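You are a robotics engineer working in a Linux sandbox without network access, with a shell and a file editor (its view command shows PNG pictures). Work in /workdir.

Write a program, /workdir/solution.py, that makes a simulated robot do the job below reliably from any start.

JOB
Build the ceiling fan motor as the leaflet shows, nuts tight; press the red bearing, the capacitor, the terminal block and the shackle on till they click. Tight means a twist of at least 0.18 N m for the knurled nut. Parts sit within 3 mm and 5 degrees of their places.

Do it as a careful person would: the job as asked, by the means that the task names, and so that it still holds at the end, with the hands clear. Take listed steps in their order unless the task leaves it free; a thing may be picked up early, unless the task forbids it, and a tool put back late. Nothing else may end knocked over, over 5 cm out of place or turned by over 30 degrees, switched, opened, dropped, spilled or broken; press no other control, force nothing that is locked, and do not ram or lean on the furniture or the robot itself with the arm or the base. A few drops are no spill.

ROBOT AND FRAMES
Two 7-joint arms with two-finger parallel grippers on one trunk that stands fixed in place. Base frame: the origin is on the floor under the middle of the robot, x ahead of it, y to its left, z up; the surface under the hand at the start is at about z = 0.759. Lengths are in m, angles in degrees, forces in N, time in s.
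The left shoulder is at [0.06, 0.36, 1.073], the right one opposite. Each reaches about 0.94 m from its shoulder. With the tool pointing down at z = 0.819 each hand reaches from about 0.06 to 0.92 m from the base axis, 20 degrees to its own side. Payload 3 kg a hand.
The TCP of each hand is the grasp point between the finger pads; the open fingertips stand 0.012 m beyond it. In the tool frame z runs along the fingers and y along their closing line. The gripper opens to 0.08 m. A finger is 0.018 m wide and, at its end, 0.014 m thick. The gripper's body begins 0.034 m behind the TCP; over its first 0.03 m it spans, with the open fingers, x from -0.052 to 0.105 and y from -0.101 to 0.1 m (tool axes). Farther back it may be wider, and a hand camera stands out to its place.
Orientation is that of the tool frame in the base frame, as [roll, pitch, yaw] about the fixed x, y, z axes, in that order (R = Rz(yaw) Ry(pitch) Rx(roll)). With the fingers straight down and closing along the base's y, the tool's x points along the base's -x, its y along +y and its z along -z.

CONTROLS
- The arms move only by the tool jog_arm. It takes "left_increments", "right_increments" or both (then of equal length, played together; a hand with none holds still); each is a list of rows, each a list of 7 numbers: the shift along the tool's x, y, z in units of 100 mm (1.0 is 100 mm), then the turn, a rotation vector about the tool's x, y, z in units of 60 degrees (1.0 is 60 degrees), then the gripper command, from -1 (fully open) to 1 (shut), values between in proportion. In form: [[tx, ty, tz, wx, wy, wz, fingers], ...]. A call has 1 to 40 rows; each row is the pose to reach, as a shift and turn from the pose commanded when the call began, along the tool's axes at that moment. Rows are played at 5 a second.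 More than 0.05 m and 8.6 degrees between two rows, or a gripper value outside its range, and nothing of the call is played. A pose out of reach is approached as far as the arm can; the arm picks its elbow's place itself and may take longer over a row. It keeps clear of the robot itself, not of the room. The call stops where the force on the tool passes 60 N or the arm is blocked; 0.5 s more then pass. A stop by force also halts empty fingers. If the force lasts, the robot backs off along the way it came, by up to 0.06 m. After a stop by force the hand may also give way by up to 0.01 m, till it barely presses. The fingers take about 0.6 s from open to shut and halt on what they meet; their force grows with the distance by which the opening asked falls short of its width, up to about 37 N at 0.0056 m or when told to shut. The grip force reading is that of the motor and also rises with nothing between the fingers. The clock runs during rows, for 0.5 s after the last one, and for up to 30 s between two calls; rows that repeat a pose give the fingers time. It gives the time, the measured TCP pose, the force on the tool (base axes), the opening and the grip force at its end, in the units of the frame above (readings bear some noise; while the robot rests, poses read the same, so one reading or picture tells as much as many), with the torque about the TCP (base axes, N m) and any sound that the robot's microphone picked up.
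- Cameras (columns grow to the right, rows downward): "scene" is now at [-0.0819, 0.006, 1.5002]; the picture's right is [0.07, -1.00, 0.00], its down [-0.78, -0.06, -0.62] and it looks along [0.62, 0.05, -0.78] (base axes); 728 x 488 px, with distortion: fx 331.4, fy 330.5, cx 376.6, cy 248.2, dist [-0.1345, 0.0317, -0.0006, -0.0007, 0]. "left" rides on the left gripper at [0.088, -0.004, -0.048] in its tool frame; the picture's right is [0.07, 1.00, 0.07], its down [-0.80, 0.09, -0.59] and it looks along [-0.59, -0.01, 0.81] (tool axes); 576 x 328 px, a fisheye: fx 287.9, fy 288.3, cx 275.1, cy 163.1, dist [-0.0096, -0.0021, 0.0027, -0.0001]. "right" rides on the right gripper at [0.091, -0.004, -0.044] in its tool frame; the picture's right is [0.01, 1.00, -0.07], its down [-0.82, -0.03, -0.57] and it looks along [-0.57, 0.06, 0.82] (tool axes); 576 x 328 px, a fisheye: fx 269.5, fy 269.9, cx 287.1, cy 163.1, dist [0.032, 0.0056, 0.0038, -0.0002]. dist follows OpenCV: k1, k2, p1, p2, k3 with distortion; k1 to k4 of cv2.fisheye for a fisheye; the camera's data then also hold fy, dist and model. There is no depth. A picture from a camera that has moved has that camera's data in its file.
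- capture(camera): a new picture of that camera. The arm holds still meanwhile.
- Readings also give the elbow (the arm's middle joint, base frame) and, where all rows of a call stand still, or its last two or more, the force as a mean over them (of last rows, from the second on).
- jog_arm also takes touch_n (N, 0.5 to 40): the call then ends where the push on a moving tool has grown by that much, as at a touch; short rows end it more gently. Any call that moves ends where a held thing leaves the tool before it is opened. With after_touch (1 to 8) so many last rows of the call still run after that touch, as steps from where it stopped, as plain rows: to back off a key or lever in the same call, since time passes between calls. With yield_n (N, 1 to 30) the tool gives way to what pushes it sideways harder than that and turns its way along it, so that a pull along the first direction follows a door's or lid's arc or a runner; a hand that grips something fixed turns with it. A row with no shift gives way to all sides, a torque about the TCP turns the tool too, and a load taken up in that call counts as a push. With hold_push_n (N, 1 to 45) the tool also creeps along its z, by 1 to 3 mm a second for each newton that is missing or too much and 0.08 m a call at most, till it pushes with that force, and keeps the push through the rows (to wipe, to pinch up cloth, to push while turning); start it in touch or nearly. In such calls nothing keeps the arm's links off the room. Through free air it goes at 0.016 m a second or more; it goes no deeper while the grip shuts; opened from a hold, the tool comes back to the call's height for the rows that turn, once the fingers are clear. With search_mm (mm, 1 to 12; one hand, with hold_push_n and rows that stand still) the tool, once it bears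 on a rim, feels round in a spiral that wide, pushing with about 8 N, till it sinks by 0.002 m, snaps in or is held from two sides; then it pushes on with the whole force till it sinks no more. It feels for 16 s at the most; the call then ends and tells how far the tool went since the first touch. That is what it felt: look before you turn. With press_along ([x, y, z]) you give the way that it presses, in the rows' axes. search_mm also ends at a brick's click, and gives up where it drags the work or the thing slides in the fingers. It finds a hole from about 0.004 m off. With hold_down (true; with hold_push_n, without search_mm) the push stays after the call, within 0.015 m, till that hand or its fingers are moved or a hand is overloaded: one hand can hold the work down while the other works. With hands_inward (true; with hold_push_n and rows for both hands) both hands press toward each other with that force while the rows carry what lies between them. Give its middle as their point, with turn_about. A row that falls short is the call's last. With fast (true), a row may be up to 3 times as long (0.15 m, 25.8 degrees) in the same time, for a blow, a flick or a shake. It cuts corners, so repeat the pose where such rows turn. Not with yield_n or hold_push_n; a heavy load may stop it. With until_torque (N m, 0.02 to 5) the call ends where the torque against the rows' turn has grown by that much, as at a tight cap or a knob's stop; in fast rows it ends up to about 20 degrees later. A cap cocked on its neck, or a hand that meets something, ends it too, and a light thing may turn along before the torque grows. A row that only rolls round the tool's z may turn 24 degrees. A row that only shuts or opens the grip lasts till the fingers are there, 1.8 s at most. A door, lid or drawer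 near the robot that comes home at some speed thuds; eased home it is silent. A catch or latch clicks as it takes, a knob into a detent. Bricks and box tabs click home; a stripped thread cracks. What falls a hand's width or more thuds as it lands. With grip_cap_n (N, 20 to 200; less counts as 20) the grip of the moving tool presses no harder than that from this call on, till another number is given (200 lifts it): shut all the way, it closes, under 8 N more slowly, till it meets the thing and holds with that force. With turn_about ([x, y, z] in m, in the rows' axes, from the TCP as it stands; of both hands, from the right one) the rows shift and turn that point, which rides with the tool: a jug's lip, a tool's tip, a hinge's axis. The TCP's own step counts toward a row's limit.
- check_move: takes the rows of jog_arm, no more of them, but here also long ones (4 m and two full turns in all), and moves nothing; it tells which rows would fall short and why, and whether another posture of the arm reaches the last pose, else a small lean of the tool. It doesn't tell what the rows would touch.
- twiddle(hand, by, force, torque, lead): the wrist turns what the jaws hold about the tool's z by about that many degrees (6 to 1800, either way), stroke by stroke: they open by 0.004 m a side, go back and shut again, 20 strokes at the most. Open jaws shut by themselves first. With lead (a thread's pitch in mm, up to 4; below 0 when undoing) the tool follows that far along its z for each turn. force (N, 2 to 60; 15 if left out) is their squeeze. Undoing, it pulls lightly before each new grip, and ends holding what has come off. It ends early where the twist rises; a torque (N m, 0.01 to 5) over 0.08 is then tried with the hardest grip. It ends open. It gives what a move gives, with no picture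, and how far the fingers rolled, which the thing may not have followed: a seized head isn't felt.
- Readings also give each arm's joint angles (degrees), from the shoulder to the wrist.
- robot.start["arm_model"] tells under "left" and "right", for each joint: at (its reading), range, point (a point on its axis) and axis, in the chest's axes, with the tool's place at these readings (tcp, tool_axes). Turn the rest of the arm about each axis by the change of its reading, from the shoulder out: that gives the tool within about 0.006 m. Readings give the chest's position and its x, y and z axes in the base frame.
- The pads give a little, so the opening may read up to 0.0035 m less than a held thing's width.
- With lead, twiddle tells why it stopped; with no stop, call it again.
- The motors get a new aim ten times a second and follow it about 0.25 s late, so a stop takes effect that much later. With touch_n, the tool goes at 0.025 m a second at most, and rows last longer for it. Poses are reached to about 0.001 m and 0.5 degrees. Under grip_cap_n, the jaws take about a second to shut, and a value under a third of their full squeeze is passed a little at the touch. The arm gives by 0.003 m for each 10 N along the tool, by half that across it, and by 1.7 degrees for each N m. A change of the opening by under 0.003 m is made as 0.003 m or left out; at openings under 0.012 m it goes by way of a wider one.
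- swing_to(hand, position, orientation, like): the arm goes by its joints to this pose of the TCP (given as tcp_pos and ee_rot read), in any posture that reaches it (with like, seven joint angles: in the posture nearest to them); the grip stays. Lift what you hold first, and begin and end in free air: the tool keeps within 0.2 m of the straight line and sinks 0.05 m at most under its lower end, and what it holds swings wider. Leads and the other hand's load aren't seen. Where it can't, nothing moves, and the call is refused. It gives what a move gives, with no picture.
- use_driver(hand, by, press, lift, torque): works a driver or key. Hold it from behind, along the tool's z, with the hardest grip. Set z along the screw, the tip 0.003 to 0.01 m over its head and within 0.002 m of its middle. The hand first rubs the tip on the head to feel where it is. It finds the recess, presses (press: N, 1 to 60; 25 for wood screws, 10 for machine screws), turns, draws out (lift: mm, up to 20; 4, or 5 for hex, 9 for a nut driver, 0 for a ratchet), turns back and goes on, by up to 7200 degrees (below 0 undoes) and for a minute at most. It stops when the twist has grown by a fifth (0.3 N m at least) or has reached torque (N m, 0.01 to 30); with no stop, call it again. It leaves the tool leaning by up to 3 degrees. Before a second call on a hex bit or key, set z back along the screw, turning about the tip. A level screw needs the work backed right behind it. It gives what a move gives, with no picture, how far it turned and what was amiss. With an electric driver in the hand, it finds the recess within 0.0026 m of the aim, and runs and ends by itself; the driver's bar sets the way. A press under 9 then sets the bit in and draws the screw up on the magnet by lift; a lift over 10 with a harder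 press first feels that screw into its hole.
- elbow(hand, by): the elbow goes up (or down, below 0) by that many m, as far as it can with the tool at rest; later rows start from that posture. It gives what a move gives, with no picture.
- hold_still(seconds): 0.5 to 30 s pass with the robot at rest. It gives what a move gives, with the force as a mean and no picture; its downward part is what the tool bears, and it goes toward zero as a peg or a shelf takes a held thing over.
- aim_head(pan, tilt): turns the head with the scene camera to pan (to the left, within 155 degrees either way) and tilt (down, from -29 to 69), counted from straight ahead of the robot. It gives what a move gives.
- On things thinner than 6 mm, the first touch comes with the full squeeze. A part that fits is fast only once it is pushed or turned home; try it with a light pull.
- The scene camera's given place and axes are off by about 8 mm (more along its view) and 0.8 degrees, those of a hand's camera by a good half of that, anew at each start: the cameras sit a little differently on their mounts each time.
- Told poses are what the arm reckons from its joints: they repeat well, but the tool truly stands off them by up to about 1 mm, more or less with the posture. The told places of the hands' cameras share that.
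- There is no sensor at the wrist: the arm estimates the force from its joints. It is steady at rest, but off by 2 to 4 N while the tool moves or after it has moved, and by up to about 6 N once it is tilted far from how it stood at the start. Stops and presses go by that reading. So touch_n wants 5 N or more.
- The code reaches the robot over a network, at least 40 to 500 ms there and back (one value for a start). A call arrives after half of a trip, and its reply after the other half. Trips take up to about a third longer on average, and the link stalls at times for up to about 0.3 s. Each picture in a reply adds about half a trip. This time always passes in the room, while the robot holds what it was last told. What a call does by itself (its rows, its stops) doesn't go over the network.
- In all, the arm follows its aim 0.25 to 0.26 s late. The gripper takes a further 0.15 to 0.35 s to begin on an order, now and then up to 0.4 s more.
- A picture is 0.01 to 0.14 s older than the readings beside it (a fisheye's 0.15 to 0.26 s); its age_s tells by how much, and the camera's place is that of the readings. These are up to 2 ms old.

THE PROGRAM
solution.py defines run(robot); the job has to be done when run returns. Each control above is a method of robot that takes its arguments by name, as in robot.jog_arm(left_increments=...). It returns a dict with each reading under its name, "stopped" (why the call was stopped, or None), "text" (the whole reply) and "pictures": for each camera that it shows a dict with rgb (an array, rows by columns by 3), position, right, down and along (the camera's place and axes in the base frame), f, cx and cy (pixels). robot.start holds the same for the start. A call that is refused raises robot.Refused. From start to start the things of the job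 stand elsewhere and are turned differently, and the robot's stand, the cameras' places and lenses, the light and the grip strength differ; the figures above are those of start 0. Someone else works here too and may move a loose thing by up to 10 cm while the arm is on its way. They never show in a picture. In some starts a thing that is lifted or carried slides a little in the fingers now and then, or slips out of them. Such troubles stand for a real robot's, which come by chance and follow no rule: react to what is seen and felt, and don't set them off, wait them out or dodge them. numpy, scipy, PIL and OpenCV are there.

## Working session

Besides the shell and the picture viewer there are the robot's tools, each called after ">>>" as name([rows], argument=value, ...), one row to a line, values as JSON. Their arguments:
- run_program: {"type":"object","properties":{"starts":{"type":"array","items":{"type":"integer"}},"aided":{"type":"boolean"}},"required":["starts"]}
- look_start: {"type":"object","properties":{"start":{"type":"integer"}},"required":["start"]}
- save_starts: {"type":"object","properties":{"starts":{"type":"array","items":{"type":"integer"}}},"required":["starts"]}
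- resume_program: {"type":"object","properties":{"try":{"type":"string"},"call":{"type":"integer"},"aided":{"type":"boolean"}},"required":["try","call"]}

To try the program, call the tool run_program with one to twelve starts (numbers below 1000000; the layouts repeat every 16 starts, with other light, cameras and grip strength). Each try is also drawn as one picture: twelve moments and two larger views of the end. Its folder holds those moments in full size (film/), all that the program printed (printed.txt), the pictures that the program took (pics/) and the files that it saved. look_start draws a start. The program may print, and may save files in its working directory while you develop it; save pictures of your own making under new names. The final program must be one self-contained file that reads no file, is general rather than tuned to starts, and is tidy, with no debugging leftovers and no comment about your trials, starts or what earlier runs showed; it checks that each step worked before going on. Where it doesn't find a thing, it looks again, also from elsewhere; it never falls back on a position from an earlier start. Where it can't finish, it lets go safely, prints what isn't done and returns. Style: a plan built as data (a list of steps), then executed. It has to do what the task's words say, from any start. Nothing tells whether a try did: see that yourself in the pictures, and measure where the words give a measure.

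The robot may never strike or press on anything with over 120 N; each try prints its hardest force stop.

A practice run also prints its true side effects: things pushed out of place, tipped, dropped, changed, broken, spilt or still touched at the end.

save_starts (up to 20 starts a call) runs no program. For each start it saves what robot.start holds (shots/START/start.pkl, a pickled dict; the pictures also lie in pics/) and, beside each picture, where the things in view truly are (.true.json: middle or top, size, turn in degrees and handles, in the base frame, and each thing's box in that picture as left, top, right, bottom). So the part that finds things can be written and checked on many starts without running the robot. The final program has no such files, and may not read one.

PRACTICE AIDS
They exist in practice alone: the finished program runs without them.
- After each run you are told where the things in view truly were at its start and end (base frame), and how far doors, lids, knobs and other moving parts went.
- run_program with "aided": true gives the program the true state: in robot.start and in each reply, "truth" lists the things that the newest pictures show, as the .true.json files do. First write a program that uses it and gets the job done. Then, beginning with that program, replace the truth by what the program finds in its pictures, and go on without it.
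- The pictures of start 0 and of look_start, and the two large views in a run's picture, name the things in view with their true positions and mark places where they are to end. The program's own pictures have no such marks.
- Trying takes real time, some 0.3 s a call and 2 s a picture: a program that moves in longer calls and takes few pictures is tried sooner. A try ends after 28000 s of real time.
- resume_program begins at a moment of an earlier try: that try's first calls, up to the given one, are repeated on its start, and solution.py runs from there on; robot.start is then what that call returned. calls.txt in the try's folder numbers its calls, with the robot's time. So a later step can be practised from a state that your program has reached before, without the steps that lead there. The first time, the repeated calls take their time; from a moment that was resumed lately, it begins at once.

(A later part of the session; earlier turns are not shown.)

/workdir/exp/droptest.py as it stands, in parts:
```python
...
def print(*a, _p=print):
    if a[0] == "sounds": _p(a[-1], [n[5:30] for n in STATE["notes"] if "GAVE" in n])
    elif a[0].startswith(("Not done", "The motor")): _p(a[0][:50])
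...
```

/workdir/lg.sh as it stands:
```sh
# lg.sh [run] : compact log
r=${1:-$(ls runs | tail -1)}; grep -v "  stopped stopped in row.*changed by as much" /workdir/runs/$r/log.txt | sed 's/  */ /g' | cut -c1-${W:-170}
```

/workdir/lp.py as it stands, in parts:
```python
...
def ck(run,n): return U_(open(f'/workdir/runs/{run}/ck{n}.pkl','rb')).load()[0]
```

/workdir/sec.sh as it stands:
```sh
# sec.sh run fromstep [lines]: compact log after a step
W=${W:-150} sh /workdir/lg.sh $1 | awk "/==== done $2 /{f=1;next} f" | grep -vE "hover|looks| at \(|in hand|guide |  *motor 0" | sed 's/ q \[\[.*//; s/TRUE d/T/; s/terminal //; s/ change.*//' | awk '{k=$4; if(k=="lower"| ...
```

```bash
cd /workdir; cat src/j_steps.py src/m_plan.py
```

```text
# ------------------------------------------------------------------------- the kinds of step

HARDEST_PRESS = 55  # newtons
CARRIER_GIVE = 4  # the carrier tips this far when one of its ends is pressed


@dataclass
class Survey:
    """Finds the bench and the parts on it."""
    name: str

    def do(self, shop):
        shop.get_bearings()
        shop.bench.search(shop.survey())


@dataclass
class Fit:
    """Puts one part in its place.

    seat: its place in the housing's frame.
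    guide: the fitted part that it goes into or onto.
    lead: how far above its seat it first meets the guide, in millimetres.
    drop: from how far above its seat it may be let go, in millimetres.
    press_gap: the opening with which the fingertips can press on it, in millimetres.
    clicks: whether it has to be pressed until it clicks.
    touch: the push with which it is felt in, in newtons.
    """
    name: str
    shape: Shape
    seat: Pose
    guide: Shape
    lead: float
    drop: float
    press_gap: float = None
    clicks: bool = False
    touch: float = LIGHT_TOUCH
    part: Part = None
    clicked: bool = False
    shunned: list = field(default_factory=list)

    def do(self, shop):
        bench = shop.bench
        self.part = self.part or self.choose_part(bench)
        if self.shunned and (not self.part.pose or self.on_guide(bench)):
            self.inspect(shop)
        if not (self.on_guide(bench) or self.is_home(bench)):
            self.fetch(shop)
            self.inspect(shop)
        for _ in range(2):
            if self.on_guide(bench) and not self.is_home(bench):
                self.press(shop)
                self.inspect(shop)
        if not self.is_home(bench):
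            raise Trouble(f"the {self.shape.name} is not home")
        self.part.seat = self.seat

    def choose_part(self, bench):
        """Of like parts, the one with the most room round it."""
        def room(part):
            others = [p for p in bench.known(without=part) if p.shape in (HOUSING, *KIT)]
            return min(np.linalg.norm(p.middle - part.middle) - p.shape.radius for p in others) if part.pose else -1

        return max((part for part in bench.parts if part.shape is self.shape and not part.seat), key=room)

    def place(self, bench):
        """The seat in the base frame, going by where the guide was last seen."""
        guide = bench.fitted(self.guide)[0]
        pose = guide.pose @ guide.seat.inverse() @ self.seat
        yaw = (pose if self.guide.period else bench.housing.pose @ self.seat).yaw
        return Pose(pose.apply(self.lead * MM * Z), turn(Z, yaw)).at_height(bench.frame.pos[2] + self.seat.pos[2])

    def loaded_place(self, bench):
        """The seat as it stands under a push. A part that clicks keeps the slant that it then has to its guide."""
        place = self.place(bench)
        if self.guide is not CARRIER:
            return place
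        outward = unit((place.pos - bench.housing.pose.pos) * (1, 1, 0))
        return place.turned(turn(np.cross(Z, outward), CARRIER_GIVE))

    def error(self, bench):
        """The part's pose in its seat's frame."""
        guide = bench.fitted(self.guide)[0]
        seat = guide.pose @ guide.seat.inverse() @ self.seat if self.guide is CARRIER else self.place(bench)
        return seat.inverse() @ self.part.pose

    def on_guide(self, bench):
        """Whether the part is so placed that a press may bring it home."""
        if not self.part.pose or self.press_gap is None:
            return False
        error = self.error(bench)
        aside, tilt = (4 * MM, 20) if self.lead > 10 else (2.5 * MM, 8)
        return np.linalg.norm(error.pos[:2]) < aside and error.tilt < tilt and error.pos[2] < (self.lead + 0.5) * MM

    def is_home(self, bench):
        leeway = (4.5 * MM, 8) if self.guide is CARRIER or self.shape in (WASHER, NUT) else (2.5 * MM, 3.5)
        return bool(self.part.pose) and self.clicked >= self.clicks and self.error(bench).near(Pose(), *leeway)

    def fetch(self, shop):
        """Takes the part and puts it onto its guide, by way of the board if it has to be turned over."""
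        bench, part = shop.bench, self.part
        for _ in range(4):
            pictures = shop.examine(part)
            hides_motor = self.shape is COVER and np.linalg.norm(self.error(bench).pos) < COVER.radius
            direct = (part.pose.tilt < 20 and not hides_motor
                      and plan_transfer(bench, shop.arms, part, [self.place(bench)], self.drop * MM, self.shunned))
            transfer = direct or plan_detour(bench, shop.arms, part, self.shunned)
            if not transfer:
                self.set_aside(shop, hindrance(bench, shop.arms, part))
                continue
            if direct and shop.motor_seen_by is not transfer.arm:
                shop.watch_motor(transfer.arm, self.seat.apply(self.lead / 2 * MM * Z), self.guide)
            self.move(shop, part, pictures, transfer, direct)
            if direct:
                return
        raise Trouble(f"the {self.shape.name} would not come to lie right")

    def set_aside(self, shop, other):
        """Moves another part to a free spot."""
        pictures = shop.examine(other)
        transfer = plan_detour(shop.bench, shop.arms, other, self.shunned)
        if transfer:
            self.move(shop, other, pictures, transfer, direct=False)

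    def move(self, shop, part, pictures, transfer, direct):
        """Carries out a transfer, either directly onto the guide or to a spot on the board."""
        self.shunned.append(part.pose @ transfer.grasp.tool)
        hold = (RingHold if part.shape is ROTOR else Hold)(shop, part, transfer)
        try:
            hold.take(pictures)
            if direct:
                self.insert(shop.bench, hold, transfer)
            else:
                hold.put_down(transfer.goal.shifted(transfer.rise * Z) @ transfer.spin)
        finally:
            hold.give_back()

    def insert(self, bench, hold, transfer):
        """Brings the held part over its guide, looks once more, feels it in and lets it go."""
        arm, lead, seat = hold.arm, self.lead * MM, self.loaded_place(bench) @ transfer.spin
        hold.carry(seat.shifted((lead + 12 * MM) * Z))
        hold.check(arm.look())
        arm.heard, hold.shop.motor_seen_by = "", None
        arm.settle(hold.tool_for(seat.shifted((lead + 3 * MM) * Z)))
        lowest, unloaded = transfer.rise - 1 * MM, arm.force
        threaded = (self.drop if self.press_gap is None else max(self.drop, self.lead - 4)) * MM
        if not hold.feel_in(seat.shifted(lowest * Z), self.touch, threaded - lowest):
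            raise Trouble(f"the {self.shape.name} did not go in")
        if self.guide is CARRIER and "snap" not in arm.heard:
            hold.lower(seat.shifted(-7 * MM * Z), FIRM_TOUCH)
        self.clicked = "snap" in arm.heard
        if self.shape is CAPACITOR:  # it stands too loosely to be let go before it clicks
            self.bear_down(arm, hold.tool_for(seat), unloaded)
        hold.let_go()

    def inspect(self, shop):
        """Sees how far along its guide the part has got; counts it as lost if it is not there."""
        bench, shape, part, seat = shop.bench, self.shape, self.part, self.place(shop.bench)
        midway = seat.apply(shape.middle + 0.4 * self.lead * MM * Z * (self.press_gap is not None))
        pictures = shop.views(shop.working, midway, 0.13 + 0.6 * shape.radius + 0.2 * self.lead * MM, subject=part)
        bench.track_carrier(pictures)
        blockers, ticks = bench.blockers(seat.pos, part), np.arange(-3, 4) * MM
        heights = [self.place(bench).shifted(rise * Z) for rise in np.arange(0, self.lead + 5, 5) * MM]
        level = best_match(shape, heights, pictures, lattice(ticks, ticks, ticks[1:-1]), blockers)[1]
        level = fit(shape, level, pictures, LEVEL, COARSE if shape.period else FINE, blockers)
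        slants = [level.turned(turn(axis, min(11, np.degrees(4 * MM / shape.radius))), shape.middle) for axis in spokes(8)]
        leaning = best_match(shape, [level, *slants], pictures, 1.5 * lattice(ticks, ticks, ticks), blockers)[1]
        leaning = fit(shape, leaning, pictures, FREE, COARSE, blockers)
        score, other = (match(shape, pose, pictures, blockers=blockers)[0] for pose in (level, leaning))
        part.pose = leaning if other > 1.15 * score else level
        log("inspect", score, other, self.error(bench).pos, "tilt", leaning.tilt, "yaw", self.error(bench).yaw, truth(shape, part.pose))  # DEV
        if max(score, other) < (1.1 if self.clicks or shape is WASHER else 0.7) * shape.least:
            part.lose()
        seen, part.seat = part.pose, self.seat if part.pose and self.error(bench).near(Pose(), 3 * MM, 3) else None
        shop.motor_seen_by = shop.working if bench.track_motor(pictures, self.guide) else None
        part.pose, part.seat = seen, None

    def pressing_pose(self, shop, to_go):
        """An arm, its pose with the fingertips on top of the seated part, and how far above that it has to stop.

        A part that is far up the shaft is first pressed with flat fingertips, which keep it from jamming.
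        """
        bench, seat, choices = shop.bench, self.loaded_place(shop.bench), []
        relief, top = bench.relief(without=self.part), seat.apply(self.shape.height * Z)
        for arm, yaw, tilt in itertools.product(shop.arms, range(90, 450, 180 if self.shape is SHACKLE else 15), (0, 50)):
            rot = seat.rot @ turn(Z, yaw) @ turn(Y, tilt) @ DOWN
            tool = Pose(top - rot @ (-HALF_PAD * np.sign(tilt), 0, FINGERTIP), rot)
            rise = max(0.0, relief.depth(tool.apply(arm.outline(self.press_gap * MM + 6 * MM)), 3).max())
            if rise == 0 or rise < to_go - 15 * MM:
                choices.append((arm.strain(tool) + tilt + 10 * (arm is not shop.working), arm, tool, rise))
        for _, arm, tool, rise in sorted(choices, key=lambda choice: choice[0]):
            if within_reach(bench, arm, tool):
                return arm, tool, rise and rise + 6 * MM
        raise Trouble(f"there is no room to press the {self.shape.name}")

    def press(self, shop):
        """Presses the part down with the fingertips, harder and harder until it has got there."""
        bench, top, to_go = shop.bench, self.shape.height * Z, self.error(shop.bench).pos[2]
        arm, tool, rise = self.pressing_pose(shop, to_go)
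        give = self.loaded_place(bench).apply(top) - self.place(bench).apply(top)
        start = tool.shifted((to_go + 12 * MM) * Z - give)
        clear = max(0.0, bench.relief().depth(start.apply(finger_points(0)), 3).max() + 5 * MM)
        shop.travel(arm, start.shifted(clear * Z), self.press_gap * MM)
        arm.settle(start.shifted(clear * Z), within=0.7 * MM)
        unloaded, arm.heard = arm.force, ""
        arm.move(start.at_height(tool.pos[2] + rise - 3 * MM), 2 * MM, touch_n=15)
        self.bear_down(arm, tool.shifted(rise * Z), unloaded, give, firmly=not rise)
        arm.move(start, 5 * MM)

    def bear_down(self, arm, tool, unloaded, give=0, firmly=True):
        """Pushes on, yielding sideways, until the part clicks or the tool is down at a pose."""
        for _ in range(80):
            load, short = arm.force - unloaded, arm.pose.pos[2] - tool.pos[2]
            self.clicked |= "snap" in arm.heard
            there = self.clicked if self.clicks else short < 1 * MM and (load[2] > 15 or not firmly)
            log("  press", load[2], short / MM, load[:2] * MM, (arm.pose.pos - tool.pos)[:2], arm.pose.axis * 10 * MM, arm.heard)  # DEV
            if there or short < -6 * MM or load[2] > HARDEST_PRESS or "limit" in str(arm.stopped):
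                return
            sideways = (load - np.clip(load, -4, 4)) * (0.15 * MM, 0.15 * MM, 0)
            arm.move(arm.aim.shifted(give + sideways - np.clip(short / 3, 2 * MM, 4 * MM) * Z), 1.5 * MM)
            give = 0


@dataclass
class Tighten:
    """Runs the nuts down crosswise, so that the cover stays level, and then turns each one tight.

    run: how far the nuts have to go down, in millimetres, at one turn for each.
    twist: the torque at which a nut counts as tight, in newton metres.
    """
    name: str
    run: float
    twist: float
    turned: dict = field(default_factory=dict)
    tightened: int = 0

    STROKE, OPEN = 118, 34 * MM

    def do(self, shop):
        nuts = shop.bench.fitted(NUT)
        for nut in nuts:
            if self.turned.setdefault(nut, 0) < 360 * self.run - 240:
                self.run_down(shop, self.reach_round(shop, nut), nut, 360 * self.run - 240)
        for nut in (2 * nuts)[self.tightened:]:
            arm = self.reach_round(shop, nut)
            self.run_down(shop, arm, nut, 360 * self.run + 150)
            self.turn_tight(shop, arm, nut)
            self.tightened += 1

    def tool_on(self, shop, nut, angle):
        """The tool's pose on a nut, that many degrees into a stroke, with the camera facing the shaft."""
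        housing = shop.bench.housing.pose
        top = housing.apply(self.seat_after(nut, angle).apply((NUT.height + 2 * MM) * Z))
        return Pose(top, turn(Z, heading(housing.pos - top) + self.STROKE / 2 - angle) @ DOWN)

    def seat_after(self, nut, angle):
        """A nut's place in the housing's frame once it is turned that much farther."""
        before, after = np.minimum((self.turned[nut] + np.array([0, angle])) / 360, self.run)
        return nut.seat.shifted((before - after) * MM * Z)

    def reach_round(self, shop, nut):
        """Brings open fingers round a nut; gives the arm."""
        arm = shop.arm_for(nut.middle)
        shop.watch_motor(arm, nut.seat.pos)
        tool = self.tool_on(shop, nut, 0)
        shop.travel(arm, tool.shifted(22 * MM * Z), self.OPEN)
        if not arm.move(tool, 3 * MM, touch_n=LIGHT_TOUCH):
            raise Trouble("the fingers do not get round a nut")
        arm.settle(tool)
        return arm

    def count_turn(self, shop, nut, angle):
        nut.seat = self.seat_after(nut, angle)
        nut.pose = shop.bench.housing.pose @ nut.seat
        self.turned[nut] += angle
        shop.motor_seen_by = None

    def way_back(self, shop, nut, start):
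        return [start, *line(start, self.tool_on(shop, nut, 0), 10 * MM, swing=23.8)]

    def run_down(self, shop, arm, nut, goal):
        """Makes quick strokes, a few in each call, until a nut has been turned that far."""
        while self.turned[nut] < goal:
            poses, openings = [], []
            while self.turned[nut] < goal and len(poses) < 28:
                back = self.way_back(shop, nut, poses[-1] if poses else arm.aim)
                forth = [self.tool_on(shop, nut, angle) for angle in np.linspace(0, self.STROKE, 6)]
                poses += back + forth
                openings += [self.OPEN] * len(back) + [0] * len(forth)
                self.count_turn(shop, nut, self.STROKE)
            if not arm.follow(poses, openings) or abs(arm.gap - 2 * NUT.radius) > 3.5 * MM:
                log("NOTE", "stroke", arm.stopped, arm.gap / MM)  # DEV
                arm.grip(self.OPEN)
                raise Trouble("the fingers lost a nut")
        log("run down", self.turned[nut], arm.torque[2], arm.force * MM, truth(NUT, nut.pose))  # DEV
        arm.grip(self.OPEN)

    def turn_tight(self, shop, arm, nut):
        """Makes slow strokes until a nut resists with the twist asked."""
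        for _ in range(12):
            arm.follow(self.way_back(shop, nut, arm.aim) + [self.tool_on(shop, nut, angle) for angle in (0, 5, 10)])
            arm.grip(0)
            start, holds = arm.pose, abs(arm.gap - 2 * NUT.radius) < 3.5 * MM
            stroke = [self.tool_on(shop, nut, angle) for angle in range(13, self.STROKE + 1, 3)]
            resists = not arm.follow(stroke, until_torque=self.twist)
            log("tight" if resists else "  loose", resists, self.turned[nut], start.offset(arm.pose)[1], arm.torque[2], arm.gap / MM, truth(NUT, nut.pose))  # DEV
            self.count_turn(shop, nut, start.offset(arm.pose)[1])
            arm.grip(self.OPEN)
            if holds and resists:
                return
        raise Trouble("a nut does not get tight")


@dataclass
class Straighten:
    """Swings the loaded carrier, which turns freely on the shaft, back to its place by the capacitor's top."""
    name: str

    def do(self, shop):
        capacitor = shop.bench.fitted(CAPACITOR)[0]
        arm = shop.arm_for(shop.bench.housing.pose.apply(capacitor.seat.pos))
        for allowed in (1.8, 1.8, 2.2, 3):
            shop.watch_motor(arm, capacitor.seat.pos * Z)
            swing = (shop.bench.housing.pose.inverse() @ capacitor.pose @ capacitor.seat.inverse()).yaw
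            if abs(swing) < allowed:
                return
            self.swing_back(shop, arm, capacitor, swing)
        raise Trouble("the carrier does not stay straight")

    def swing_back(self, shop, arm, capacitor, swing):
        width, yaws = 2 * CAPACITOR.radius, np.linspace(swing, 0, 3 + int(abs(swing) / 3))
        grips = [capacitor.seat @ Pose(CAPACITOR.height * Z, turn(Z, yaw) @ DOWN) for yaw in (90, -90)]
        arcs = [[shop.bench.housing.pose @ Pose(rot=turn(Z, yaw)) @ grip for yaw in yaws] for grip in grips]
        arc = min(arcs, key=lambda arc: arm.strain(arc[0]) + arm.strain(arc[-1]))
        shop.travel(arm, arc[0].shifted(25 * MM * Z), width + 20 * MM)
        if not arm.move(arc[0], 3 * MM, touch_n=LIGHT_TOUCH):
            raise Trouble("the fingers do not get round the capacitor")
        arm.grip(width)
        arm.follow(arc)
        arm.settle(arc[-1], within=0.5 * MM)
        arm.grip(width + 20 * MM)


# ------------------------------------------------------------------------- the plan

def seat_at(z, xy=(0, 0), yaw=0):
    """A place in the housing's frame, given in millimetres."""
    return Pose(np.array([*xy, z]) * MM, turn(Z, yaw))


def make_plan():
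    """The leaflet's steps, in its order."""
    return [
        Survey("find the parts"),
        Fit("press in the red bearing", RED_BEARING, seat_at(-23.7), HOUSING, 4.5, 3, press_gap=0, clicks=True),
        Fit("lay in the rotor ring", ROTOR, seat_at(-7), HOUSING, 7, 9),
        Fit("stand the stator in the bearing", STATOR, seat_at(-23.4), RED_BEARING, 15.4, 6),
        Fit("slide on the brass spacer", SPACER, seat_at(7), STATOR, 89, 60, press_gap=18),
        Fit("slide on the blue bearing", BLUE_BEARING, seat_at(18), STATOR, 78, 60, press_gap=18, touch=FIRM_TOUCH),
        Fit("put on the upper cover", COVER, seat_at(2), STATOR, 94, 20),
        *(Fit(f"put on washer {k + 1}", WASHER, seat_at(8, stud), HOUSING, 17, 12, press_gap=10)
          for k, stud in enumerate(STUDS)),
        *(Fit(f"put on nut {k + 1}", NUT, seat_at(15.8, stud), HOUSING, 9.2, 4) for k, stud in enumerate(STUDS)),
        Tighten("tighten the nuts", run=5.8, twist=0.3),
        Fit("slide on the collar", COLLAR, seat_at(40), STATOR, 56, 35, press_gap=18, touch=FIRM_TOUCH),
        Fit("slide on the carrier", CARRIER, seat_at(54, yaw=-90), STATOR, 42, 20, press_gap=18, touch=FIRM_TOUCH),
        Fit("press on the terminal block", BLOCK, seat_at(58, (0, 37.4), -90), CARRIER, 6, 4, press_gap=0, clicks=True),
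        Fit("press on the capacitor", CAPACITOR, seat_at(58, (0, -35.5)), CARRIER, 6.2, 4, press_gap=0, clicks=True,
            touch=FIRM_TOUCH),
        Straighten("set the carrier straight"),
        Fit("press on the shackle", SHACKLE, seat_at(78, yaw=-90), STATOR, 18, 12, press_gap=12, clicks=True),
        Straighten("see that the carrier is still straight"),
    ]


def attempt(step, shop, tries=6):
    """Does a step, trying again after a failure; tells whether it is done."""
    tries = CONF.get("tries", tries)  # DEV
    for _ in range(tries):
        try:
            step.do(shop)
            return True
        except (Trouble, shop.robot.Refused, ValueError) as trouble:
            print(f"{step.name}: {trouble}")
            log_trouble(step, trouble)  # DEV
    return False


def clear_hands(shop):
    """Opens both hands and moves them aside."""
    for arm in sorted(shop.arms, key=lambda arm: arm is not shop.working):
        try:
            arm.grip(max(arm.opening, arm.gap + 7 * MM))
            shop.park(arm)
        except (Trouble, shop.robot.Refused) as trouble:
            print(f"The {arm.side} hand could not be parked: {trouble}")


def run(robot):
    shop, plan = Workshop(robot), make_plan()
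    shop, plan = restore(shop, plan)  # DEV
    while plan and attempt(plan[0], shop):
        plan.pop(0)
        checkpoint(shop, plan)  # DEV
    clear_hands(shop)
    print("Not done: " + "; ".join(step.name for step in plan) if plan else "The motor is built.")
    summary(shop)  # DEV
```

```bash
cd /workdir; cat src/g_grasp.py src/d_wide.py; cat lp.py pv.py
```

```text
# ------------------------------------------------------------------------- grasps

@dataclass
class Grasp:
    """A way to hold a part: the tool's pose in the part's frame, and the width between the pads.

    grounded: whether the fingertips have to be set down on what the part lies on.
    sweep: how far one pad pushes the part along the tool's y before the other pad meets it.
    play: how much less than the width the opening may read.
    """
    tool: Pose
    width: float
    cost: float
    grounded: bool = False
    sweep: float = 0.0
    play: float = 4 * MM


def pinches(width, low, pitches, best=0, yaws=(0,), depth=9, off_axis=0.0, cost=0):
    """Grasps across a part's axis, in millimetres. The pads reach down to low and past the axis by depth."""
    grasps = []
    for yaw, pitch in itertools.product(yaws, pitches):
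        rot = turn(Z, yaw) @ turn(Y, pitch) @ DOWN
        pinch = np.array([0, off_axis, low + depth * abs(rot[2, 2])]) * MM + HALF_PAD * abs(rot[2, 0]) * Z
        tool = Pose(pinch + rot @ (0, 0, depth * MM - FINGERTIP), rot)
        grasps.append(Grasp(tool, width * MM, cost + 0.15 * abs(pitch - best)))
    return grasps


def washer_pinches(below, pitches, rolls, cost):
    """Grasps of a washer near the pads' low corners, with both tips at least that many millimetres below it."""
    grasps = []
    for pitch, roll in itertools.product(pitches, rolls):
        rot = turn(X, roll) @ turn(Y, pitch) @ DOWN
        tips = -(below * MM + WASHER.radius * abs(rot[2, 1])) * Z
        tool = Pose(tips + rot @ ((4.5 if below > 0 else 6.5) * MM * np.sign(pitch), 0, -FINGERTIP), rot)
        grasps.append(Grasp(tool, 2 * WASHER.radius, cost + 0.1 * abs(pitch) + abs(roll), grounded=below < 0))
    return grasps


SLIGHT, STEEP = (0, 15, -15, 30, -30), (0, 15, -15, 30, -30, 45, -45, 60, -60, 75, -75, 90, -90)
GRASPS = {
    RED_BEARING: pinches(35, 4.5, STEEP[:7], depth=4),
    ROTOR: pinches(11.5, 1.5, SLIGHT[:3], yaws=(0, 180), off_axis=70.25),
    STATOR: pinches(14, 95, SLIGHT),
    SPACER: pinches(23, 2.5, STEEP[:7]),
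    BLUE_BEARING: pinches(35, 2, STEEP[:7]),
    COVER: pinches(46, 21.5, (*SLIGHT, 45), best=45, yaws=range(0, 90, 15)),
    WASHER: (washer_pinches(4.5, SLIGHT[:3], [0], 0) + washer_pinches(2.2, (*SLIGHT, 8, -8), (0, 4, -4), 4)
             + washer_pinches(0.8, (*SLIGHT, 8, -8), (0, 4, -4, 7, -7, 9.5, -9.5), 12)
             + washer_pinches(-0.9, SLIGHT[:3], [0], 40)),
    NUT: pinches(25, 10.5, (*STEEP, -40), depth=7),
    COLLAR: pinches(32, 4, STEEP[:7], depth=7),
    CARRIER: pinches(26.6, 7, SLIGHT, yaws=(0, 180), depth=7) + pinches(26.6, 12, SLIGHT, yaws=(90, 270), depth=5, cost=8),
    BLOCK: pinches(31.4, 7.5, STEEP, depth=5) + pinches(17.6, 7.5, STEEP, yaws=(90,), depth=5, cost=2),
    CAPACITOR: pinches(27, 15, SLIGHT[:3], depth=9) + pinches(27, 26, STEEP, depth=6, cost=3),
    SHACKLE: pinches(29, 33, STEEP, yaws=(90,), depth=5) + pinches(25, 33, STEEP, depth=5, cost=4),
}

# Clearance round the hand in millimetres, the room beside each pad, and the cost of working that close.
CLOSENESS = ((6, 8.5 * MM, 0), (3, 5.5 * MM, 5), (1, 3.5 * MM, 20))


def makeshift_grasps(bench, part):
    """Ways to pinch a part however it lies, with the fingertips as low as its surroundings let them go."""
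    cleared, body, grasps = bench.surroundings(part, without=part), np.vstack([solid.surface(12 * MM) for solid in HAND]), []
    skin = part.pose.apply(thinned(part.shape.fine_skin, 2000))
    lengthwise = heading(part.pose.rot[:, 0 if abs(part.pose.rot[2, 0]) < 0.3 and part.shape.period else 2])
    pitches, margin = ([0], 1) if part.shape is WASHER else ((*SLIGHT, 45, 52, 59), 3)
    offsets = [(aside, share) for aside in (0, -5, 5) for share in (0, -1, 1) if part.shape is WASHER or not aside * share]
    for yaw, pitch, (aside, share) in itertools.product(range(0, 360, 15), pitches, offsets):
        rot = turn(Z, lengthwise + yaw) @ turn(Y, pitch) @ DOWN
        across = (skin - part.middle) @ rot[:, 1]
        width = round(np.ptp(across), 3)
        if width > min(np.ptp(skin @ turn(Z, other) @ rot[:, 1]) for other in (-30, -15, 15, 30)) + 2 * MM:
            continue
        sweep = share * max(0.0, (WIDEST - width) / 2 - 3.5 * MM)
        tool = Pose(part.middle + rot @ (aside * MM, (across.min() + across.max()) / 2 + sweep, -4 * MM), rot)
        fingers = np.vstack([finger_points(gap) for gap in np.linspace(width, width + 2 * abs(sweep) + 11 * MM, 4)])
        lacks = [cleared.depth(tool.apply(fingers)).max() + 0.5 * MM, cleared.depth(tool.apply(body), margin).max() + 2 * MM]
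        lack = max(0.0, *lacks)
        tool = tool.shifted(lack * Z)
        between = tool.local(skin) + sweep * Y
        between = between[(np.abs(between[:, 0]) < HALF_PAD) & (np.abs(between[:, 2] - 3 * MM) < HALF_PAD)]
        ends = [between[side * between[:, 1] > width / 2 - (3 * MM if part.shape.period else 0.03 * width)] for side in (-1, 1)]
        if width < WIDEST - 18 * MM and all(map(len, ends)):
            skew = angle_between(ends[1].mean(0) - ends[0].mean(0), Y)
            cost = 0.5 * skew + 0.1 * abs(pitch) + 0.5 * abs(aside) + lack / MM + 15 * abs(share)
            grasp = Grasp(part.pose.inverse() @ tool, width, cost, lacks[0] == lack > 4 * MM, sweep, max(4 * MM, width / 4))
            grasps += [grasp] * int(skew < 15)
    return grasps


def tipping(tool, grasp):
    """The poses through which a hand that holds the rotor ring by its wall tips it up on its far edge."""
    centre = grasp.tool.inverse().pos
    side = np.sign(centre[1])
    return [tool @ Pose().turned(turn(X, side * angle), centre + side * ROTOR.radius * Y) for angle in range(0, 61, 3)]


@dataclass
class Transfer:
    """How a part gets to a goal.

    spin: the part's end pose in the goal's frame.
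    rise: how far above the goal the hand has to let go.
    """
    arm: Arm
    grasp: Grasp
    opening: float
    goal: Pose
    spin: Pose
    rise: float


def within_reach(bench, arm, tool, margin=10):
    """Whether the arm gets there on its own side of the bench, with its elbow clear of the wall."""
    angles = arm.kinematics.solve(tool, margin) if bench.frame.local(tool.pos)[1] * arm.inward < 0.19 else None
    if angles is None or (arm.side == "right" and angles[4] > 65):  # rather than twist more, it would swing its elbow out
        return False
    shoulder, _, _, elbow, wrist, *_ = (bench.wall_gap(point[None]) for point in arm.kinematics.forward(angles)[1])
    return elbow > min(0.13, shoulder - 0.02) and wrist > 0.09


def plan_transfer(bench, arms, part, goals, drop, shunned, makeshift=None):
    """The easiest way to take a part and let it go at most drop above one of the goals, or None.

    shunned: tool poses at which taking it has not worked.
    makeshift: grasps to use in place of the part's own, where it only has to be moved or turned over.
    """
    grasps, spins = (makeshift, [Pose()]) if makeshift else (GRASPS[part.shape], part.shape.spins)
    crowded, cleared, emptied = bench.surroundings(part), bench.surroundings(part, without=part), bench.relief(without=part)
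    perched = np.median(cleared.depth(part.pose.pos + (part.shape.radius + 5 * MM) * spokes(24))) < -2 * MM

    def for_taking(arm, grasp, tool):
        clearance = -cleared.depth(tool.apply(finger_points(grasp.width))).max() if tool.axis[2] < -0.3 else 0
        if clearance > 0 and (makeshift or not (grasp.grounded and perched)):
            for margin, slack, cost in CLOSENESS:
                opening = min(WIDEST, grasp.width + 2 * (abs(grasp.sweep) + slack))
                hand = tool.apply(arm.outline(opening))
                if crowded.depth(hand, margin).max() < 0 and bench.wall_gap(hand) > 2 * margin * MM:
                    repeats = sum(tool.near(other, 30 * MM, 25) for other in shunned)
                    yield cost + arm.strain(tool) + 0.03 * (180 - tool.tilt) + 6 * repeats, opening
                    return

    def for_leaving(arm, grasp, tool):
        for margin, _, cost in CLOSENESS if tool.axis[2] < 0.1 else ():
            rise = max(0.0, emptied.depth(tool.apply(arm.outline(grasp.width + 7 * MM)), margin).max())
            if rise <= drop:
                yield cost + arm.strain(tool) + 2 * rise / drop, rise
                return

    def can_tip(arm, grasp, tool):
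        poses = tipping(tool, grasp)
        hand = np.vstack([pose.apply(arm.body) for pose in poses[2:]])
        clear = emptied.depth(hand, 6).max() < 0 and bench.wall_gap(hand) > 30 * MM
        return clear and all(within_reach(bench, arm, poses[-1].shifted(rise * Z), 20) for rise in (0, 0.12))

    options = []
    for arm, grasp in itertools.product(arms, grasps):
        grips = [(spin, spin @ grasp.tool) for spin in spins]
        takes = [(*take, spin, part.pose @ grip) for spin, grip in grips for take in for_taking(arm, grasp, part.pose @ grip)]
        leaves = [(*leave, goal, spin, goal @ grip) for goal in goals if takes for spin, grip in grips
                  for leave in for_leaving(arm, grasp, goal @ grip)]
        for (take_cost, opening, first, start), (leave_cost, rise, goal, second, end) in itertools.product(takes, leaves):
            twist = start.offset(end)[1] * (1 if part.shape is STATOR else 0.02)
            cost = grasp.cost + take_cost + leave_cost + twist
            options.append((cost, start, end, arm, grasp, opening, goal, first, second, rise))
    reaches, margin = lru_cache(maxsize=None)(within_reach), 2 if part.shape is WASHER else 10
    for cost, start, end, arm, grasp, opening, goal, first, second, rise in sorted(options, key=lambda option: option[0]):
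        if part.heavy and not (can_tip(arm, grasp, start) and can_tip(arm, grasp, end)):
            continue
        if reaches(bench, arm, start, margin) and reaches(bench, arm, end) and reaches(bench, arm, end.shifted(0.1 * Z)):
            log("plan", part.shape.name, arm.side, "cost", cost, "pitch", 180 - grasp.tool.tilt, "open", opening / MM, "yaws", start.yaw - 180, end.yaw - 180, "tilts", 180 - start.tilt, 180 - end.tilt, "rise", rise / MM)  # DEV
            return Transfer(arm, replace(grasp, tool=first @ grasp.tool), opening, goal, second @ first.inverse(), rise)
    return None


def plan_detour(bench, arms, part, shunned):
    """A transfer to a free spot that brings a part a quarter turn nearer to upright, or else into a handier lie; or None.

    Where the hand cannot get low enough for the whole turn, the part is let go leaning and falls the rest of the way.
    """
    lie, upended = part.pose, part.pose.tilt > 135
    leans = (0, 6, 12, 22) if upended else (0, 15, 30) if part.shape.height < 20 * MM else (0, 6, 12)
    headings = lie.yaw + np.arange(0, 360, 90) if upended else [heading(lie.axis)]
    ways = [[turn(Y, tilt - lie.tilt) @ turn(Z, -way) @ lie.rot for way in headings]
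            for tilt in (*(90 * upended + lean for lean in leans if lean < lie.tilt), lie.tilt)]
    kinds, cleared = (None, makeshift_grasps(bench, part)), bench.relief(without=part)

    def handy(goal):
        """Whether the part will stand there, or lie so that a leaning hand can take it by its top."""
        tool = Pose(goal.apply(part.shape.middle) + 10 * MM * Z, turn(Z, heading(goal.axis)) @ turn(Y, 48) @ DOWN)
        return goal.tilt < 40 or any(cleared.depth(tool.apply(arm.body), 12).max() < 0 and within_reach(bench, arm, tool, 15)
                                     for arm in arms)

    for rots, spot, grasps in itertools.product((*ways, None), bench.free_spots(part), kinds):
        goals = [part.shape.lying(turn(Z, yaw) @ rot, spot) for rot in rots or [lie.rot] for yaw in (0, 45, -45, 90, -90)]
        goals = list(filter(handy, goals)) if rots else goals
        transfer = goals and plan_transfer(bench, arms, part, goals, (3 if lie.tilt > 20 else 8) * MM, shunned, grasps)
        if transfer:
            return transfer
    return None


def hindrance(bench, arms, part):
    """A loose neighbour that keeps the hands from a part."""
    others = [other for other in bench.known(without=part) if other.shape in KIT and not other.seat]
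    for other in sorted(others, key=lambda other: np.linalg.norm(other.middle - part.middle) - other.shape.radius)[:3]:
        tidied = copy.copy(bench)
        tidied.parts = [p for p in bench.parts if p is not other]
        if plan_detour(tidied, arms, part, ()) and plan_detour(bench, arms, other, ()):
            return other
    raise Trouble(f"there is no way to grip the {part.shape.name}")


def plan_view(pictures, colour, points):
    """The likeness to a colour and the amount of corners at some points, as means over the pictures that show them."""
    sums = np.zeros((3, *points.shape[:-1]))
    for picture in pictures:
        near = picture.overlooks(points)
        pixels = picture.project(points[near])
        values = [picture.likeness(colour, pixels), sample(picture.corners, pixels), np.ones(len(pixels))]
        sums[:, near] += picture.shows(pixels) * values
    return sums[:2] / np.maximum(sums[2], 1.5)


def likely_spots(shape, pictures, layers, count, allowed=True):
    """The points where colours and corners most suggest the shape, lying on one of some grids above each other."""
    pitch = np.linalg.norm((layers[0][0, 1] - layers[0][0, 0])[:2])
    best, spots = np.zeros(layers[0].shape[:2]), layers[0]
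    for cells, up in itertools.product(layers, (Z, *shape.sides)):
        pose = shape.lying(turn_onto(up, Z), np.zeros(3))
        scores, corners, levels = [], [], []
        for colour, points in shape.seen_from(Z, pose)[1].items():
            points = pose.apply(points)
            levels.append(cells + points[:, 2].mean() * Z)
            likeness, angular = plan_view(pictures, colour, levels[-1])
            corners.append(angular)
            radii = np.linalg.norm(points[:, :2], axis=1) / pitch
            inside, around = (cv2.filter2D(likeness, -1, rings(r)) for r in (radii, radii.max() + np.arange(3, 7)))
            scores.append(np.maximum(inside - 0.95 * around, 0) + 0.002)
        if scores:
            compact = np.interp(corners[0], (0.12, 0.3), (0, 1)) if shape.radius < 30 * MM else 1
            score = np.exp(np.log(scores).mean(0)) * compact
            best, spots = np.maximum(best, score), np.where((score > best)[..., None], levels[0], spots)
    best *= allowed
    peaks = (best == maximum_filter(best, int(1.5 * shape.radius / pitch))) & (best > 0.015)
    return spots[peaks][np.argsort(-best[peaks])[:count]]


def rings(radii):
    """A filter kernel that averages over circles of those radii."""
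    size = int(radii.max()) + 1
    points = np.multiply.outer(radii, spokes(8 * size)).reshape(-1, 3)
    kernel = np.histogram2d(points[:, 0], points[:, 1], np.arange(-size - 0.5, size + 1))[0]
    return kernel / kernel.sum()


def closest_views(pictures, point, count=3):
    showing = [picture for picture in pictures if picture.overlooks(point) and picture.sees(point[None])[0]]
    return sorted(showing, key=lambda picture: np.linalg.norm(picture.pose.pos - point))[:count]


def steady(shape, pose, pictures, floors=(), blockers=()):
    """Fits a pose, keeping it level, and on one of the floors, where it nearly is so."""
    pose = fit(shape, pose, pictures, blockers=blockers)
    ups = [Z, -Z, *((X, -X, Y, -Y) if shape.period else [unit(pose.rot[2] * (1, 1, 0))])]
    up = max((pose.rot @ up for up in ups), key=lambda v: v[2])
    lean = np.radians(angle_between(up, Z)) * shape.radius
    if lean > 3.5 * MM:
        return pose
    level = fit(shape, pose.turned(turn_onto(up, Z), about=shape.middle), pictures, LEVEL, FINE, blockers)
    for floor in floors:
        drop = level.apply(shape.skin)[:, 2].min() - floor
        if abs(drop) < 1.2 * MM:
            level = fit(shape, level.shifted(-drop * Z), pictures, SLIDE, FINE, blockers)
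    if lean < 1.5 * MM:
        return level
    leaning, upright = (match(shape, way, pictures, blockers=blockers)[0] for way in (pose, level))
    return pose if leaning > 1.12 * upright else level


def recognise(shape, spot, pictures, floors, blockers=()):
    """The score and pose of the likeliest way that the shape lies on a floor, about in line with a spot."""
    pictures = closest_views(pictures, spot)
    sight = sum((unit(picture.pose.pos - spot) for picture in pictures), 1e-6 * Z)
    slant, level = np.array([X, Y, sight / sight[2]]), np.mean(floors)

    def best(poses, shifts, count):
        return [pose for _, pose in ranked_matches(shape, poses, pictures, shifts)[:count]]

    poses = [shape.lying(rot, np.array([*spot[:2], level])) for rot in shape.rests(min(15, np.degrees(5 * MM / shape.radius)))]
    poses = [pose.shifted((pose.apply(shape.landmark) - spot) @ slant * (1, 1, 0)) for pose in poses]
    reach = 16 if shape.height > 40 * MM else 10
    wide, near = np.arange(-reach, reach + 1, 2) * MM, np.arange(-4.5, 5, 1.5) * MM
    poses = best(poses, lattice(wide, wide, np.array(floors) - level) @ slant, 3)
    leaning = [pose.turned(turn(axis, min(22, np.degrees(8 * MM / shape.radius))), about=shape.middle)
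               for pose in poses[:2] for axis in spokes(8)]
    poses += best(leaning, lattice(near, near, 2 * near[2:5]), 2)
    score, pose = best_match(shape, [steady(shape, pose, pictures, floors) for pose in poses], pictures, blockers=blockers)
    if shape in (HOUSING, COVER) and score > shape.least:  # only their studs and holes show how they are turned
        turned = best([pose @ Pose(rot=turn(Z, yaw)) for yaw in range(-45, 45)], np.zeros((1, 3)), 1)[0]
        return best_match(shape, [steady(shape, turned, pictures, floors)], pictures, blockers=blockers)
    return score, pose


def reconsider(shape, pose, pictures, floors, blockers=()):
    """The score and pose of a part that is known roughly, with all other ways it could lie there tried again."""
    spot, pose = pose.apply(shape.landmark), steady(shape, pose, pictures, floors, blockers)
    return max((match(shape, pose, pictures, blockers=blockers)[0], pose),
               recognise(shape, spot, pictures, floors, blockers), key=lambda f: f[0])


def find_slip(shape, pose, before, after):
    """How a held part has slid down or swung between two pictures, all in the tool frame; None if it has moved more."""
    edges, blur = shape.seen_from(before.pose.pos, pose)[0], np.arange(-1, 1.1, 0.5) * MM
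    points = thinned((pose.apply(edges[:, None, :3]) + lattice(blur, blur, blur)).reshape(-1, 3), 6000)
    points = thinned(points[before.sees(points)], 600)
    if len(points) < 50:
        return Pose()
    was, ticks, finds = sample(before.grain, before.project(points)), np.arange(0, 9, 0.5) * MM, []
    shifts = np.unique((lattice(ticks, ticks) @ [-before.tool.rot[2], -after.tool.rot[2]]).round(4), axis=0)
    for steps in (0, 1, -1, 2, -2, 3, -3, 5, -5):
        swung = Pose().turned(turn(Y, np.degrees(steps * 0.7 * MM / max(shape.radius, shape.height))), about=5 * MM * Z)
        now = sample(after.grain, after.project(swung.apply(points) + shifts[:, None]))
        scores = unit(now.reshape(len(shifts), -1)) @ unit(was.ravel()) - 0.07 * bool(steps) - 0.03 * shifts.any(1)
        finds.append((scores.max(), swung.shifted(shifts[scores.argmax()])))
        if not steps: still = scores[~shifts.any(1)][0]  # DEV
    score, slip = max(finds, key=lambda find: find[0])
    log("SLID" if not slip.near(Pose(), 1e-4, 0.1) else "in hand", score, slip.pos, turn_vector(slip.rot)[1], still)  # DEV
    if score > 0.5:
        return slip
    first, last = (match(shape, pose, [picture], lattice(blur, blur, blur)).max() for picture in (before, after))
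    return Pose() if last > 0.4 * first else None


from dat import *
def pic(run,n):
    d,e,t,gap,w,side,call,j=pickle.load(open(f'/workdir/runs/{run}/p/{n}.pkl','rb')); d['rgb']=cv2.imdecode(np.frombuffer(j,np.uint8),1)
    p=Picture(d,Pose(*e),Pose(*t),gap); p.white=w; p.side=side; p.call=call; return p
def ck(run,n): return U_(open(f'/workdir/runs/{run}/ck{n}.pkl','rb')).load()[0]
# pv.py run cols n1 n2 ...   whole pictures
from lp import *
import sys
sheet([cv2.putText(pic(sys.argv[1],int(n)).rgb.copy(),n,(5,20),0,.6,(255,255,0),1) for n in sys.argv[3:]],int(sys.argv[2]))
```

```bash
cd /workdir; ls runs | tail -13; sh sec.sh 048_start70 19 30; ls runs/048_start70 | head -50 | tr '\n' ' '
```

```text
047_start60
048_start65
048_start68
048_start69
048_start70
048_start71
048_start72
048_start73
048_start74
048_start75
048_start76
048_start77
048_start78
1161 1952 p210 examine capacitor 0.58 (486.7 -436.5 779.3) tilt 90.00 yaw -49.21
1161 1952 p210 plan capacitor right cost 14.94 pitch 45.00 open 44.00 yaws -319.21 -275.00 tilts 45.00 45.00 rise 0.00
1166 1962 p211 down (0.0 0.3 0.8) (-0.4 -1.4 -0.4) None
1167 1963 p211 gripped True 25.80 27.00 (0.1 0.3 0.9) 32.30
1171 1969 p212 stopped stopped in row 18 (right hand): the arm was blocked; the commanded pose is now the measured one (491.0 -363.8 819.8) (1.6 -1.1 
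1171 1969 p212 ELBOW [0.217, -0.4519, 1.344] [-43.0, 20.0, 29.0, 142.0, 55.0, 44.0, -148.0] (491.0 -363.8 819.8)
1172 1970 p212 ELBOW [0.2121, -0.447, 1.3489] [-43.0, 19.0, 30.0, 142.0, 54.0, 45.0, -147.0] (491.5 -363.1 828.1)
1175 1978 p212 lower 7 (0.2 0.1 1.8) F (0.6 0.5 1.2) heard: snap
1176 1979 p212 unload (0.3 0.5 1.1) (468.7 -452.1 779.1)
1178 1982 p212 TROUBLE press on the capacitor the right arm did not get through (stopped in row 18 (right hand): the arm was blocked; the commanded po
1186 1992 p214 examine capacitor 0.57 (487.0 -436.0 779.3) tilt 90.00 yaw -48.58
1186 1992 p214 plan capacitor right cost 20.95 pitch 45.00 open 44.00 yaws -318.58 -275.00 tilts 45.00 45.00 rise 0.00
1192 2003 p215 down (-0.6 -0.3 -0.1) (0.0 0.6 -0.4) None
1193 2005 p215 gripped True 25.80 27.00 (-0.6 -0.2 -0.1) 33.00
1197 2011 p216 stopped stopped in row 20 (right hand): the arm was blocked (hand on something outside); the commanded pose is now the measured one (48
1197 2011 p216 ELBOW [0.2169, -0.4521, 1.3439] [-43.0, 20.0, 29.0, 142.0, 54.0, 44.0, -148.0] (489.2 -363.9 818.4)
1198 2012 p216 ELBOW [0.213, -0.448, 1.3481] [-43.0, 19.0, 29.0, 142.0, 54.0, 45.0, -147.0] (488.8 -364.0 825.4)
1201 2020 p216 lower 7 (0.2 -1.8 2.3) F (-0.9 -1.9 3.4) heard: snap
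1202 2021 p216 unload (1.0 0.3 -0.4) (468.9 -455.5 780.8)
1204 2024 p216 TROUBLE press on the capacitor the right arm did not get through (stopped in row 20 (right hand): the arm was blocked (hand on somethin
1213 2034 p218 examine capacitor 0.58 (486.8 -439.9 779.4) tilt 90.00 yaw 131.05
1213 2034 p218 plan capacitor right cost 26.95 pitch 45.00 open 44.00 yaws -318.95 -275.00 tilts 45.00 45.00 rise 0.00
1219 2046 p219 down (-0.4 0.3 0.1) (-0.3 -1.0 -0.7) None
1220 2047 p219 gripped True 25.80 27.00 (-0.5 0.3 -0.0) 33.50
1224 2054 p220 stopped stopped in row 19 (right hand): the arm was blocked (hand on something outside); the commanded pose is now the measured one (48
1224 2054 p220 ELBOW [0.2172, -0.4489, 1.345] [-43.0, 20.0, 31.0, 142.0, 55.0, 43.0, -147.0] (487.4 -352.1 818.4)
1225 2055 p220 ELBOW [0.2109, -0.444, 1.3501] [-43.0, 19.0, 31.0, 143.0, 55.0, 44.0, -147.0] (487.1 -352.4 826.9)
1228 2062 p220 lower 7 (0.4 0.2 2.0) F (-2.4 -0.7 6.9) heard: snap
1229 2064 p220 unload (-0.9 -0.5 1.0) (469.1 -455.5 779.4)
1231 2066 p220 TROUBLE press on the capacitor the right arm did not get through (stopped in row 19 (right hand): the arm was blocked (hand on somethin
calls.txt ck1.pkl ck10.pkl ck11.pkl ck12.pkl ck13.pkl ck14.pkl ck15.pkl ck16.pkl ck17.pkl ck18.pkl ck19.pkl ck2.pkl ck3.pkl ck4.pkl ck5.pkl ck6.pkl ck7.pkl ck8.pkl ck9.pkl film film.png log.txt p pics printed.txt solution.py 
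```

```bash
cd /workdir; cat > t79.py <<'E'
from lp import *
s=ck('048_start70',19)
print(s.bench.frame.pos, s.bench.frame.yaw)
for p in s.bench.parts: print(p.shape.name, None if not p.pose else (p.pose.pos*1e3).round(1), bool(p.seat))
E
python t79.py; python pv.py 048_start70 2 209 210 211 212; sh sec.sh 048_start70 3 25; grep -n "stator" runs/048_start70/log.txt | head -3 | cut -c1-200
```

```text
[0.42540229 0.01765612 0.8079    ] 5.544792462482484
lower housing [425.1  18.1 807.9] True
upper cover [425.   17.9 809.5] True
rotor ring [425.3  17.9 800.3] True
carrier [425.4  17.3 862.8] True
stator [425.3  18.  785.2] True
blue bearing [425.3  18.5 825.9] True
red bearing [425.2  17.9 784.6] True
terminal block [421.5  56.3 866.3] True
capacitor [ 470.  -450.8  779.3] False
nut [365.7 -52.2 817.9] True
nut [354.8  77.5 817.9] True
nut [495.3 -41.3 817.9] True
nut [484.4  88.3 817.9] True
collar [425.4  18.5 847.4] True
shackle [ 392.  -400.6  778.4] False
brass spacer [425.2  18.1 815.9] True
washer [495.1 -41.6 815.7] True
washer [484.4  88.6 816.5] True
washer [355.   77.5 815.2] True
washer [365.1 -52.2 815.9] True
stator stand [ 578.8 -352.4  765.9] False
stator stand [ 574.7 -281.5  766.8] False
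stick [490.3 177.8 773.9] False
stick [450.5 171.1 773.9] False
stick [483.7 224.2 773.9] False
stick [443.9 218.1 773.9] False
sticks [ 366.1 -202.3  773.9] False
 224 313 p53 examine stator 0.42 (578.8 -352.4 825.7) tilt 0.00 yaw -0.17
 224 313 p53 plan stator right cost 2.05 pitch 0.00 open 31.00 yaws -314.46 -314.40 tilts 0.00 0.00 rise 0.00
 230 322 p54 down (0.1 -0.0 -0.4) (0.0 1.1 -1.3) None
 231 324 p54 gripped True 14.10 14.00 (0.3 -0.2 -0.5) 33.00
 235 328 p55 stopped stopped in row 8 (right hand): the held thing left the tool; the commanded pose is now the measured one (567.6 -241.4 909.9) (0.4
 235 328 p55 TROUBLE stand the stator in the bearing the right arm did not get through (stopped in row 8 (right hand): the held thing left the tool; t
 242 336 p57 inspect 0.16 0.16 (0.4 -0.7 3.5) tilt 1.36 yaw -0.00 
 248 343 p59 examine stator 0.13 (425.2 16.4 847.5) tilt 0.00 yaw 5.56
 257 360 p62 rummaged stator 0.40 (573.9 -273.6 825.4) 7.47 19
 263 390 p64 examine stator 0.43 (573.7 -273.6 826.0) tilt 7.59 yaw -91.93
 263 390 p64 plan stator right cost 10.15 pitch 0.00 open 31.00 yaws -284.61 -284.35 tilts 7.59 0.00 rise 0.00
 269 399 p65 down (0.1 0.1 -0.3) (0.0 0.7 1.7) None
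 270 401 p65 gripped True 14.10 14.00 (0.1 0.0 -0.3) 32.50
 275 407 p67 SLID 0.71 (0.1 0.0 0.0) -1.01 0.63
 281 416 p67 lower 7 (-0.1 0.7 1.4) F (-0.1 -0.7 -24.5) 
 282 417 p67 unload (0.1 -0.6 -26.9) (426.0 17.7 784.9)
 292 430 p69 inspect 0.46 0.47 (-0.2 0.2 0.7) tilt 0.11 yaw -0.16 
 292 430 p69 ==== done 4 stand the stator in the bearing
 298 438 p71 examine brass spacer 0.70 (443.8 -255.5 771.4) tilt 0.00 yaw -6.88
 298 438 p71 plan brass spacer right cost 5.34 pitch 15.00 open 40.00 yaws -304.46 -304.51 tilts 15.00 15.00 rise 41.31
 304 446 p72 down (0.3 -0.1 0.1) (0.2 1.9 1.7) None
 305 448 p72 gripped True 22.00 23.00 (0.2 -0.1 0.2) 33.10
 315 466 p74 lower 7 (-0.3 -0.1 -0.1) F (-1.6 0.4 0.9) 
 316 467 p74 unload (-1.6 0.3 0.9) (425.7 17.1 855.3)
 325 479 p76 inspect 0.39 0.39 (0.2 0.1 1.0) tilt 4.50 yaw -0.05 
13: 126  155 p33 found stator (578.9 -352.4 825.7) tilt 0.00 [0.33, 0.04, 0.04, 0.05, 0.03, 0.06]
63: 224  313 p53 examine stator 0.42 (578.8 -352.4 825.7) tilt 0.00 yaw -0.17 change (-0.1 0.0 -0.0)
64: 224  313 p53 plan stator right cost 2.05 pitch 0.00 open 31.00 yaws -314.46 -314.40 tilts 0.00 0.00 rise 0.00
```

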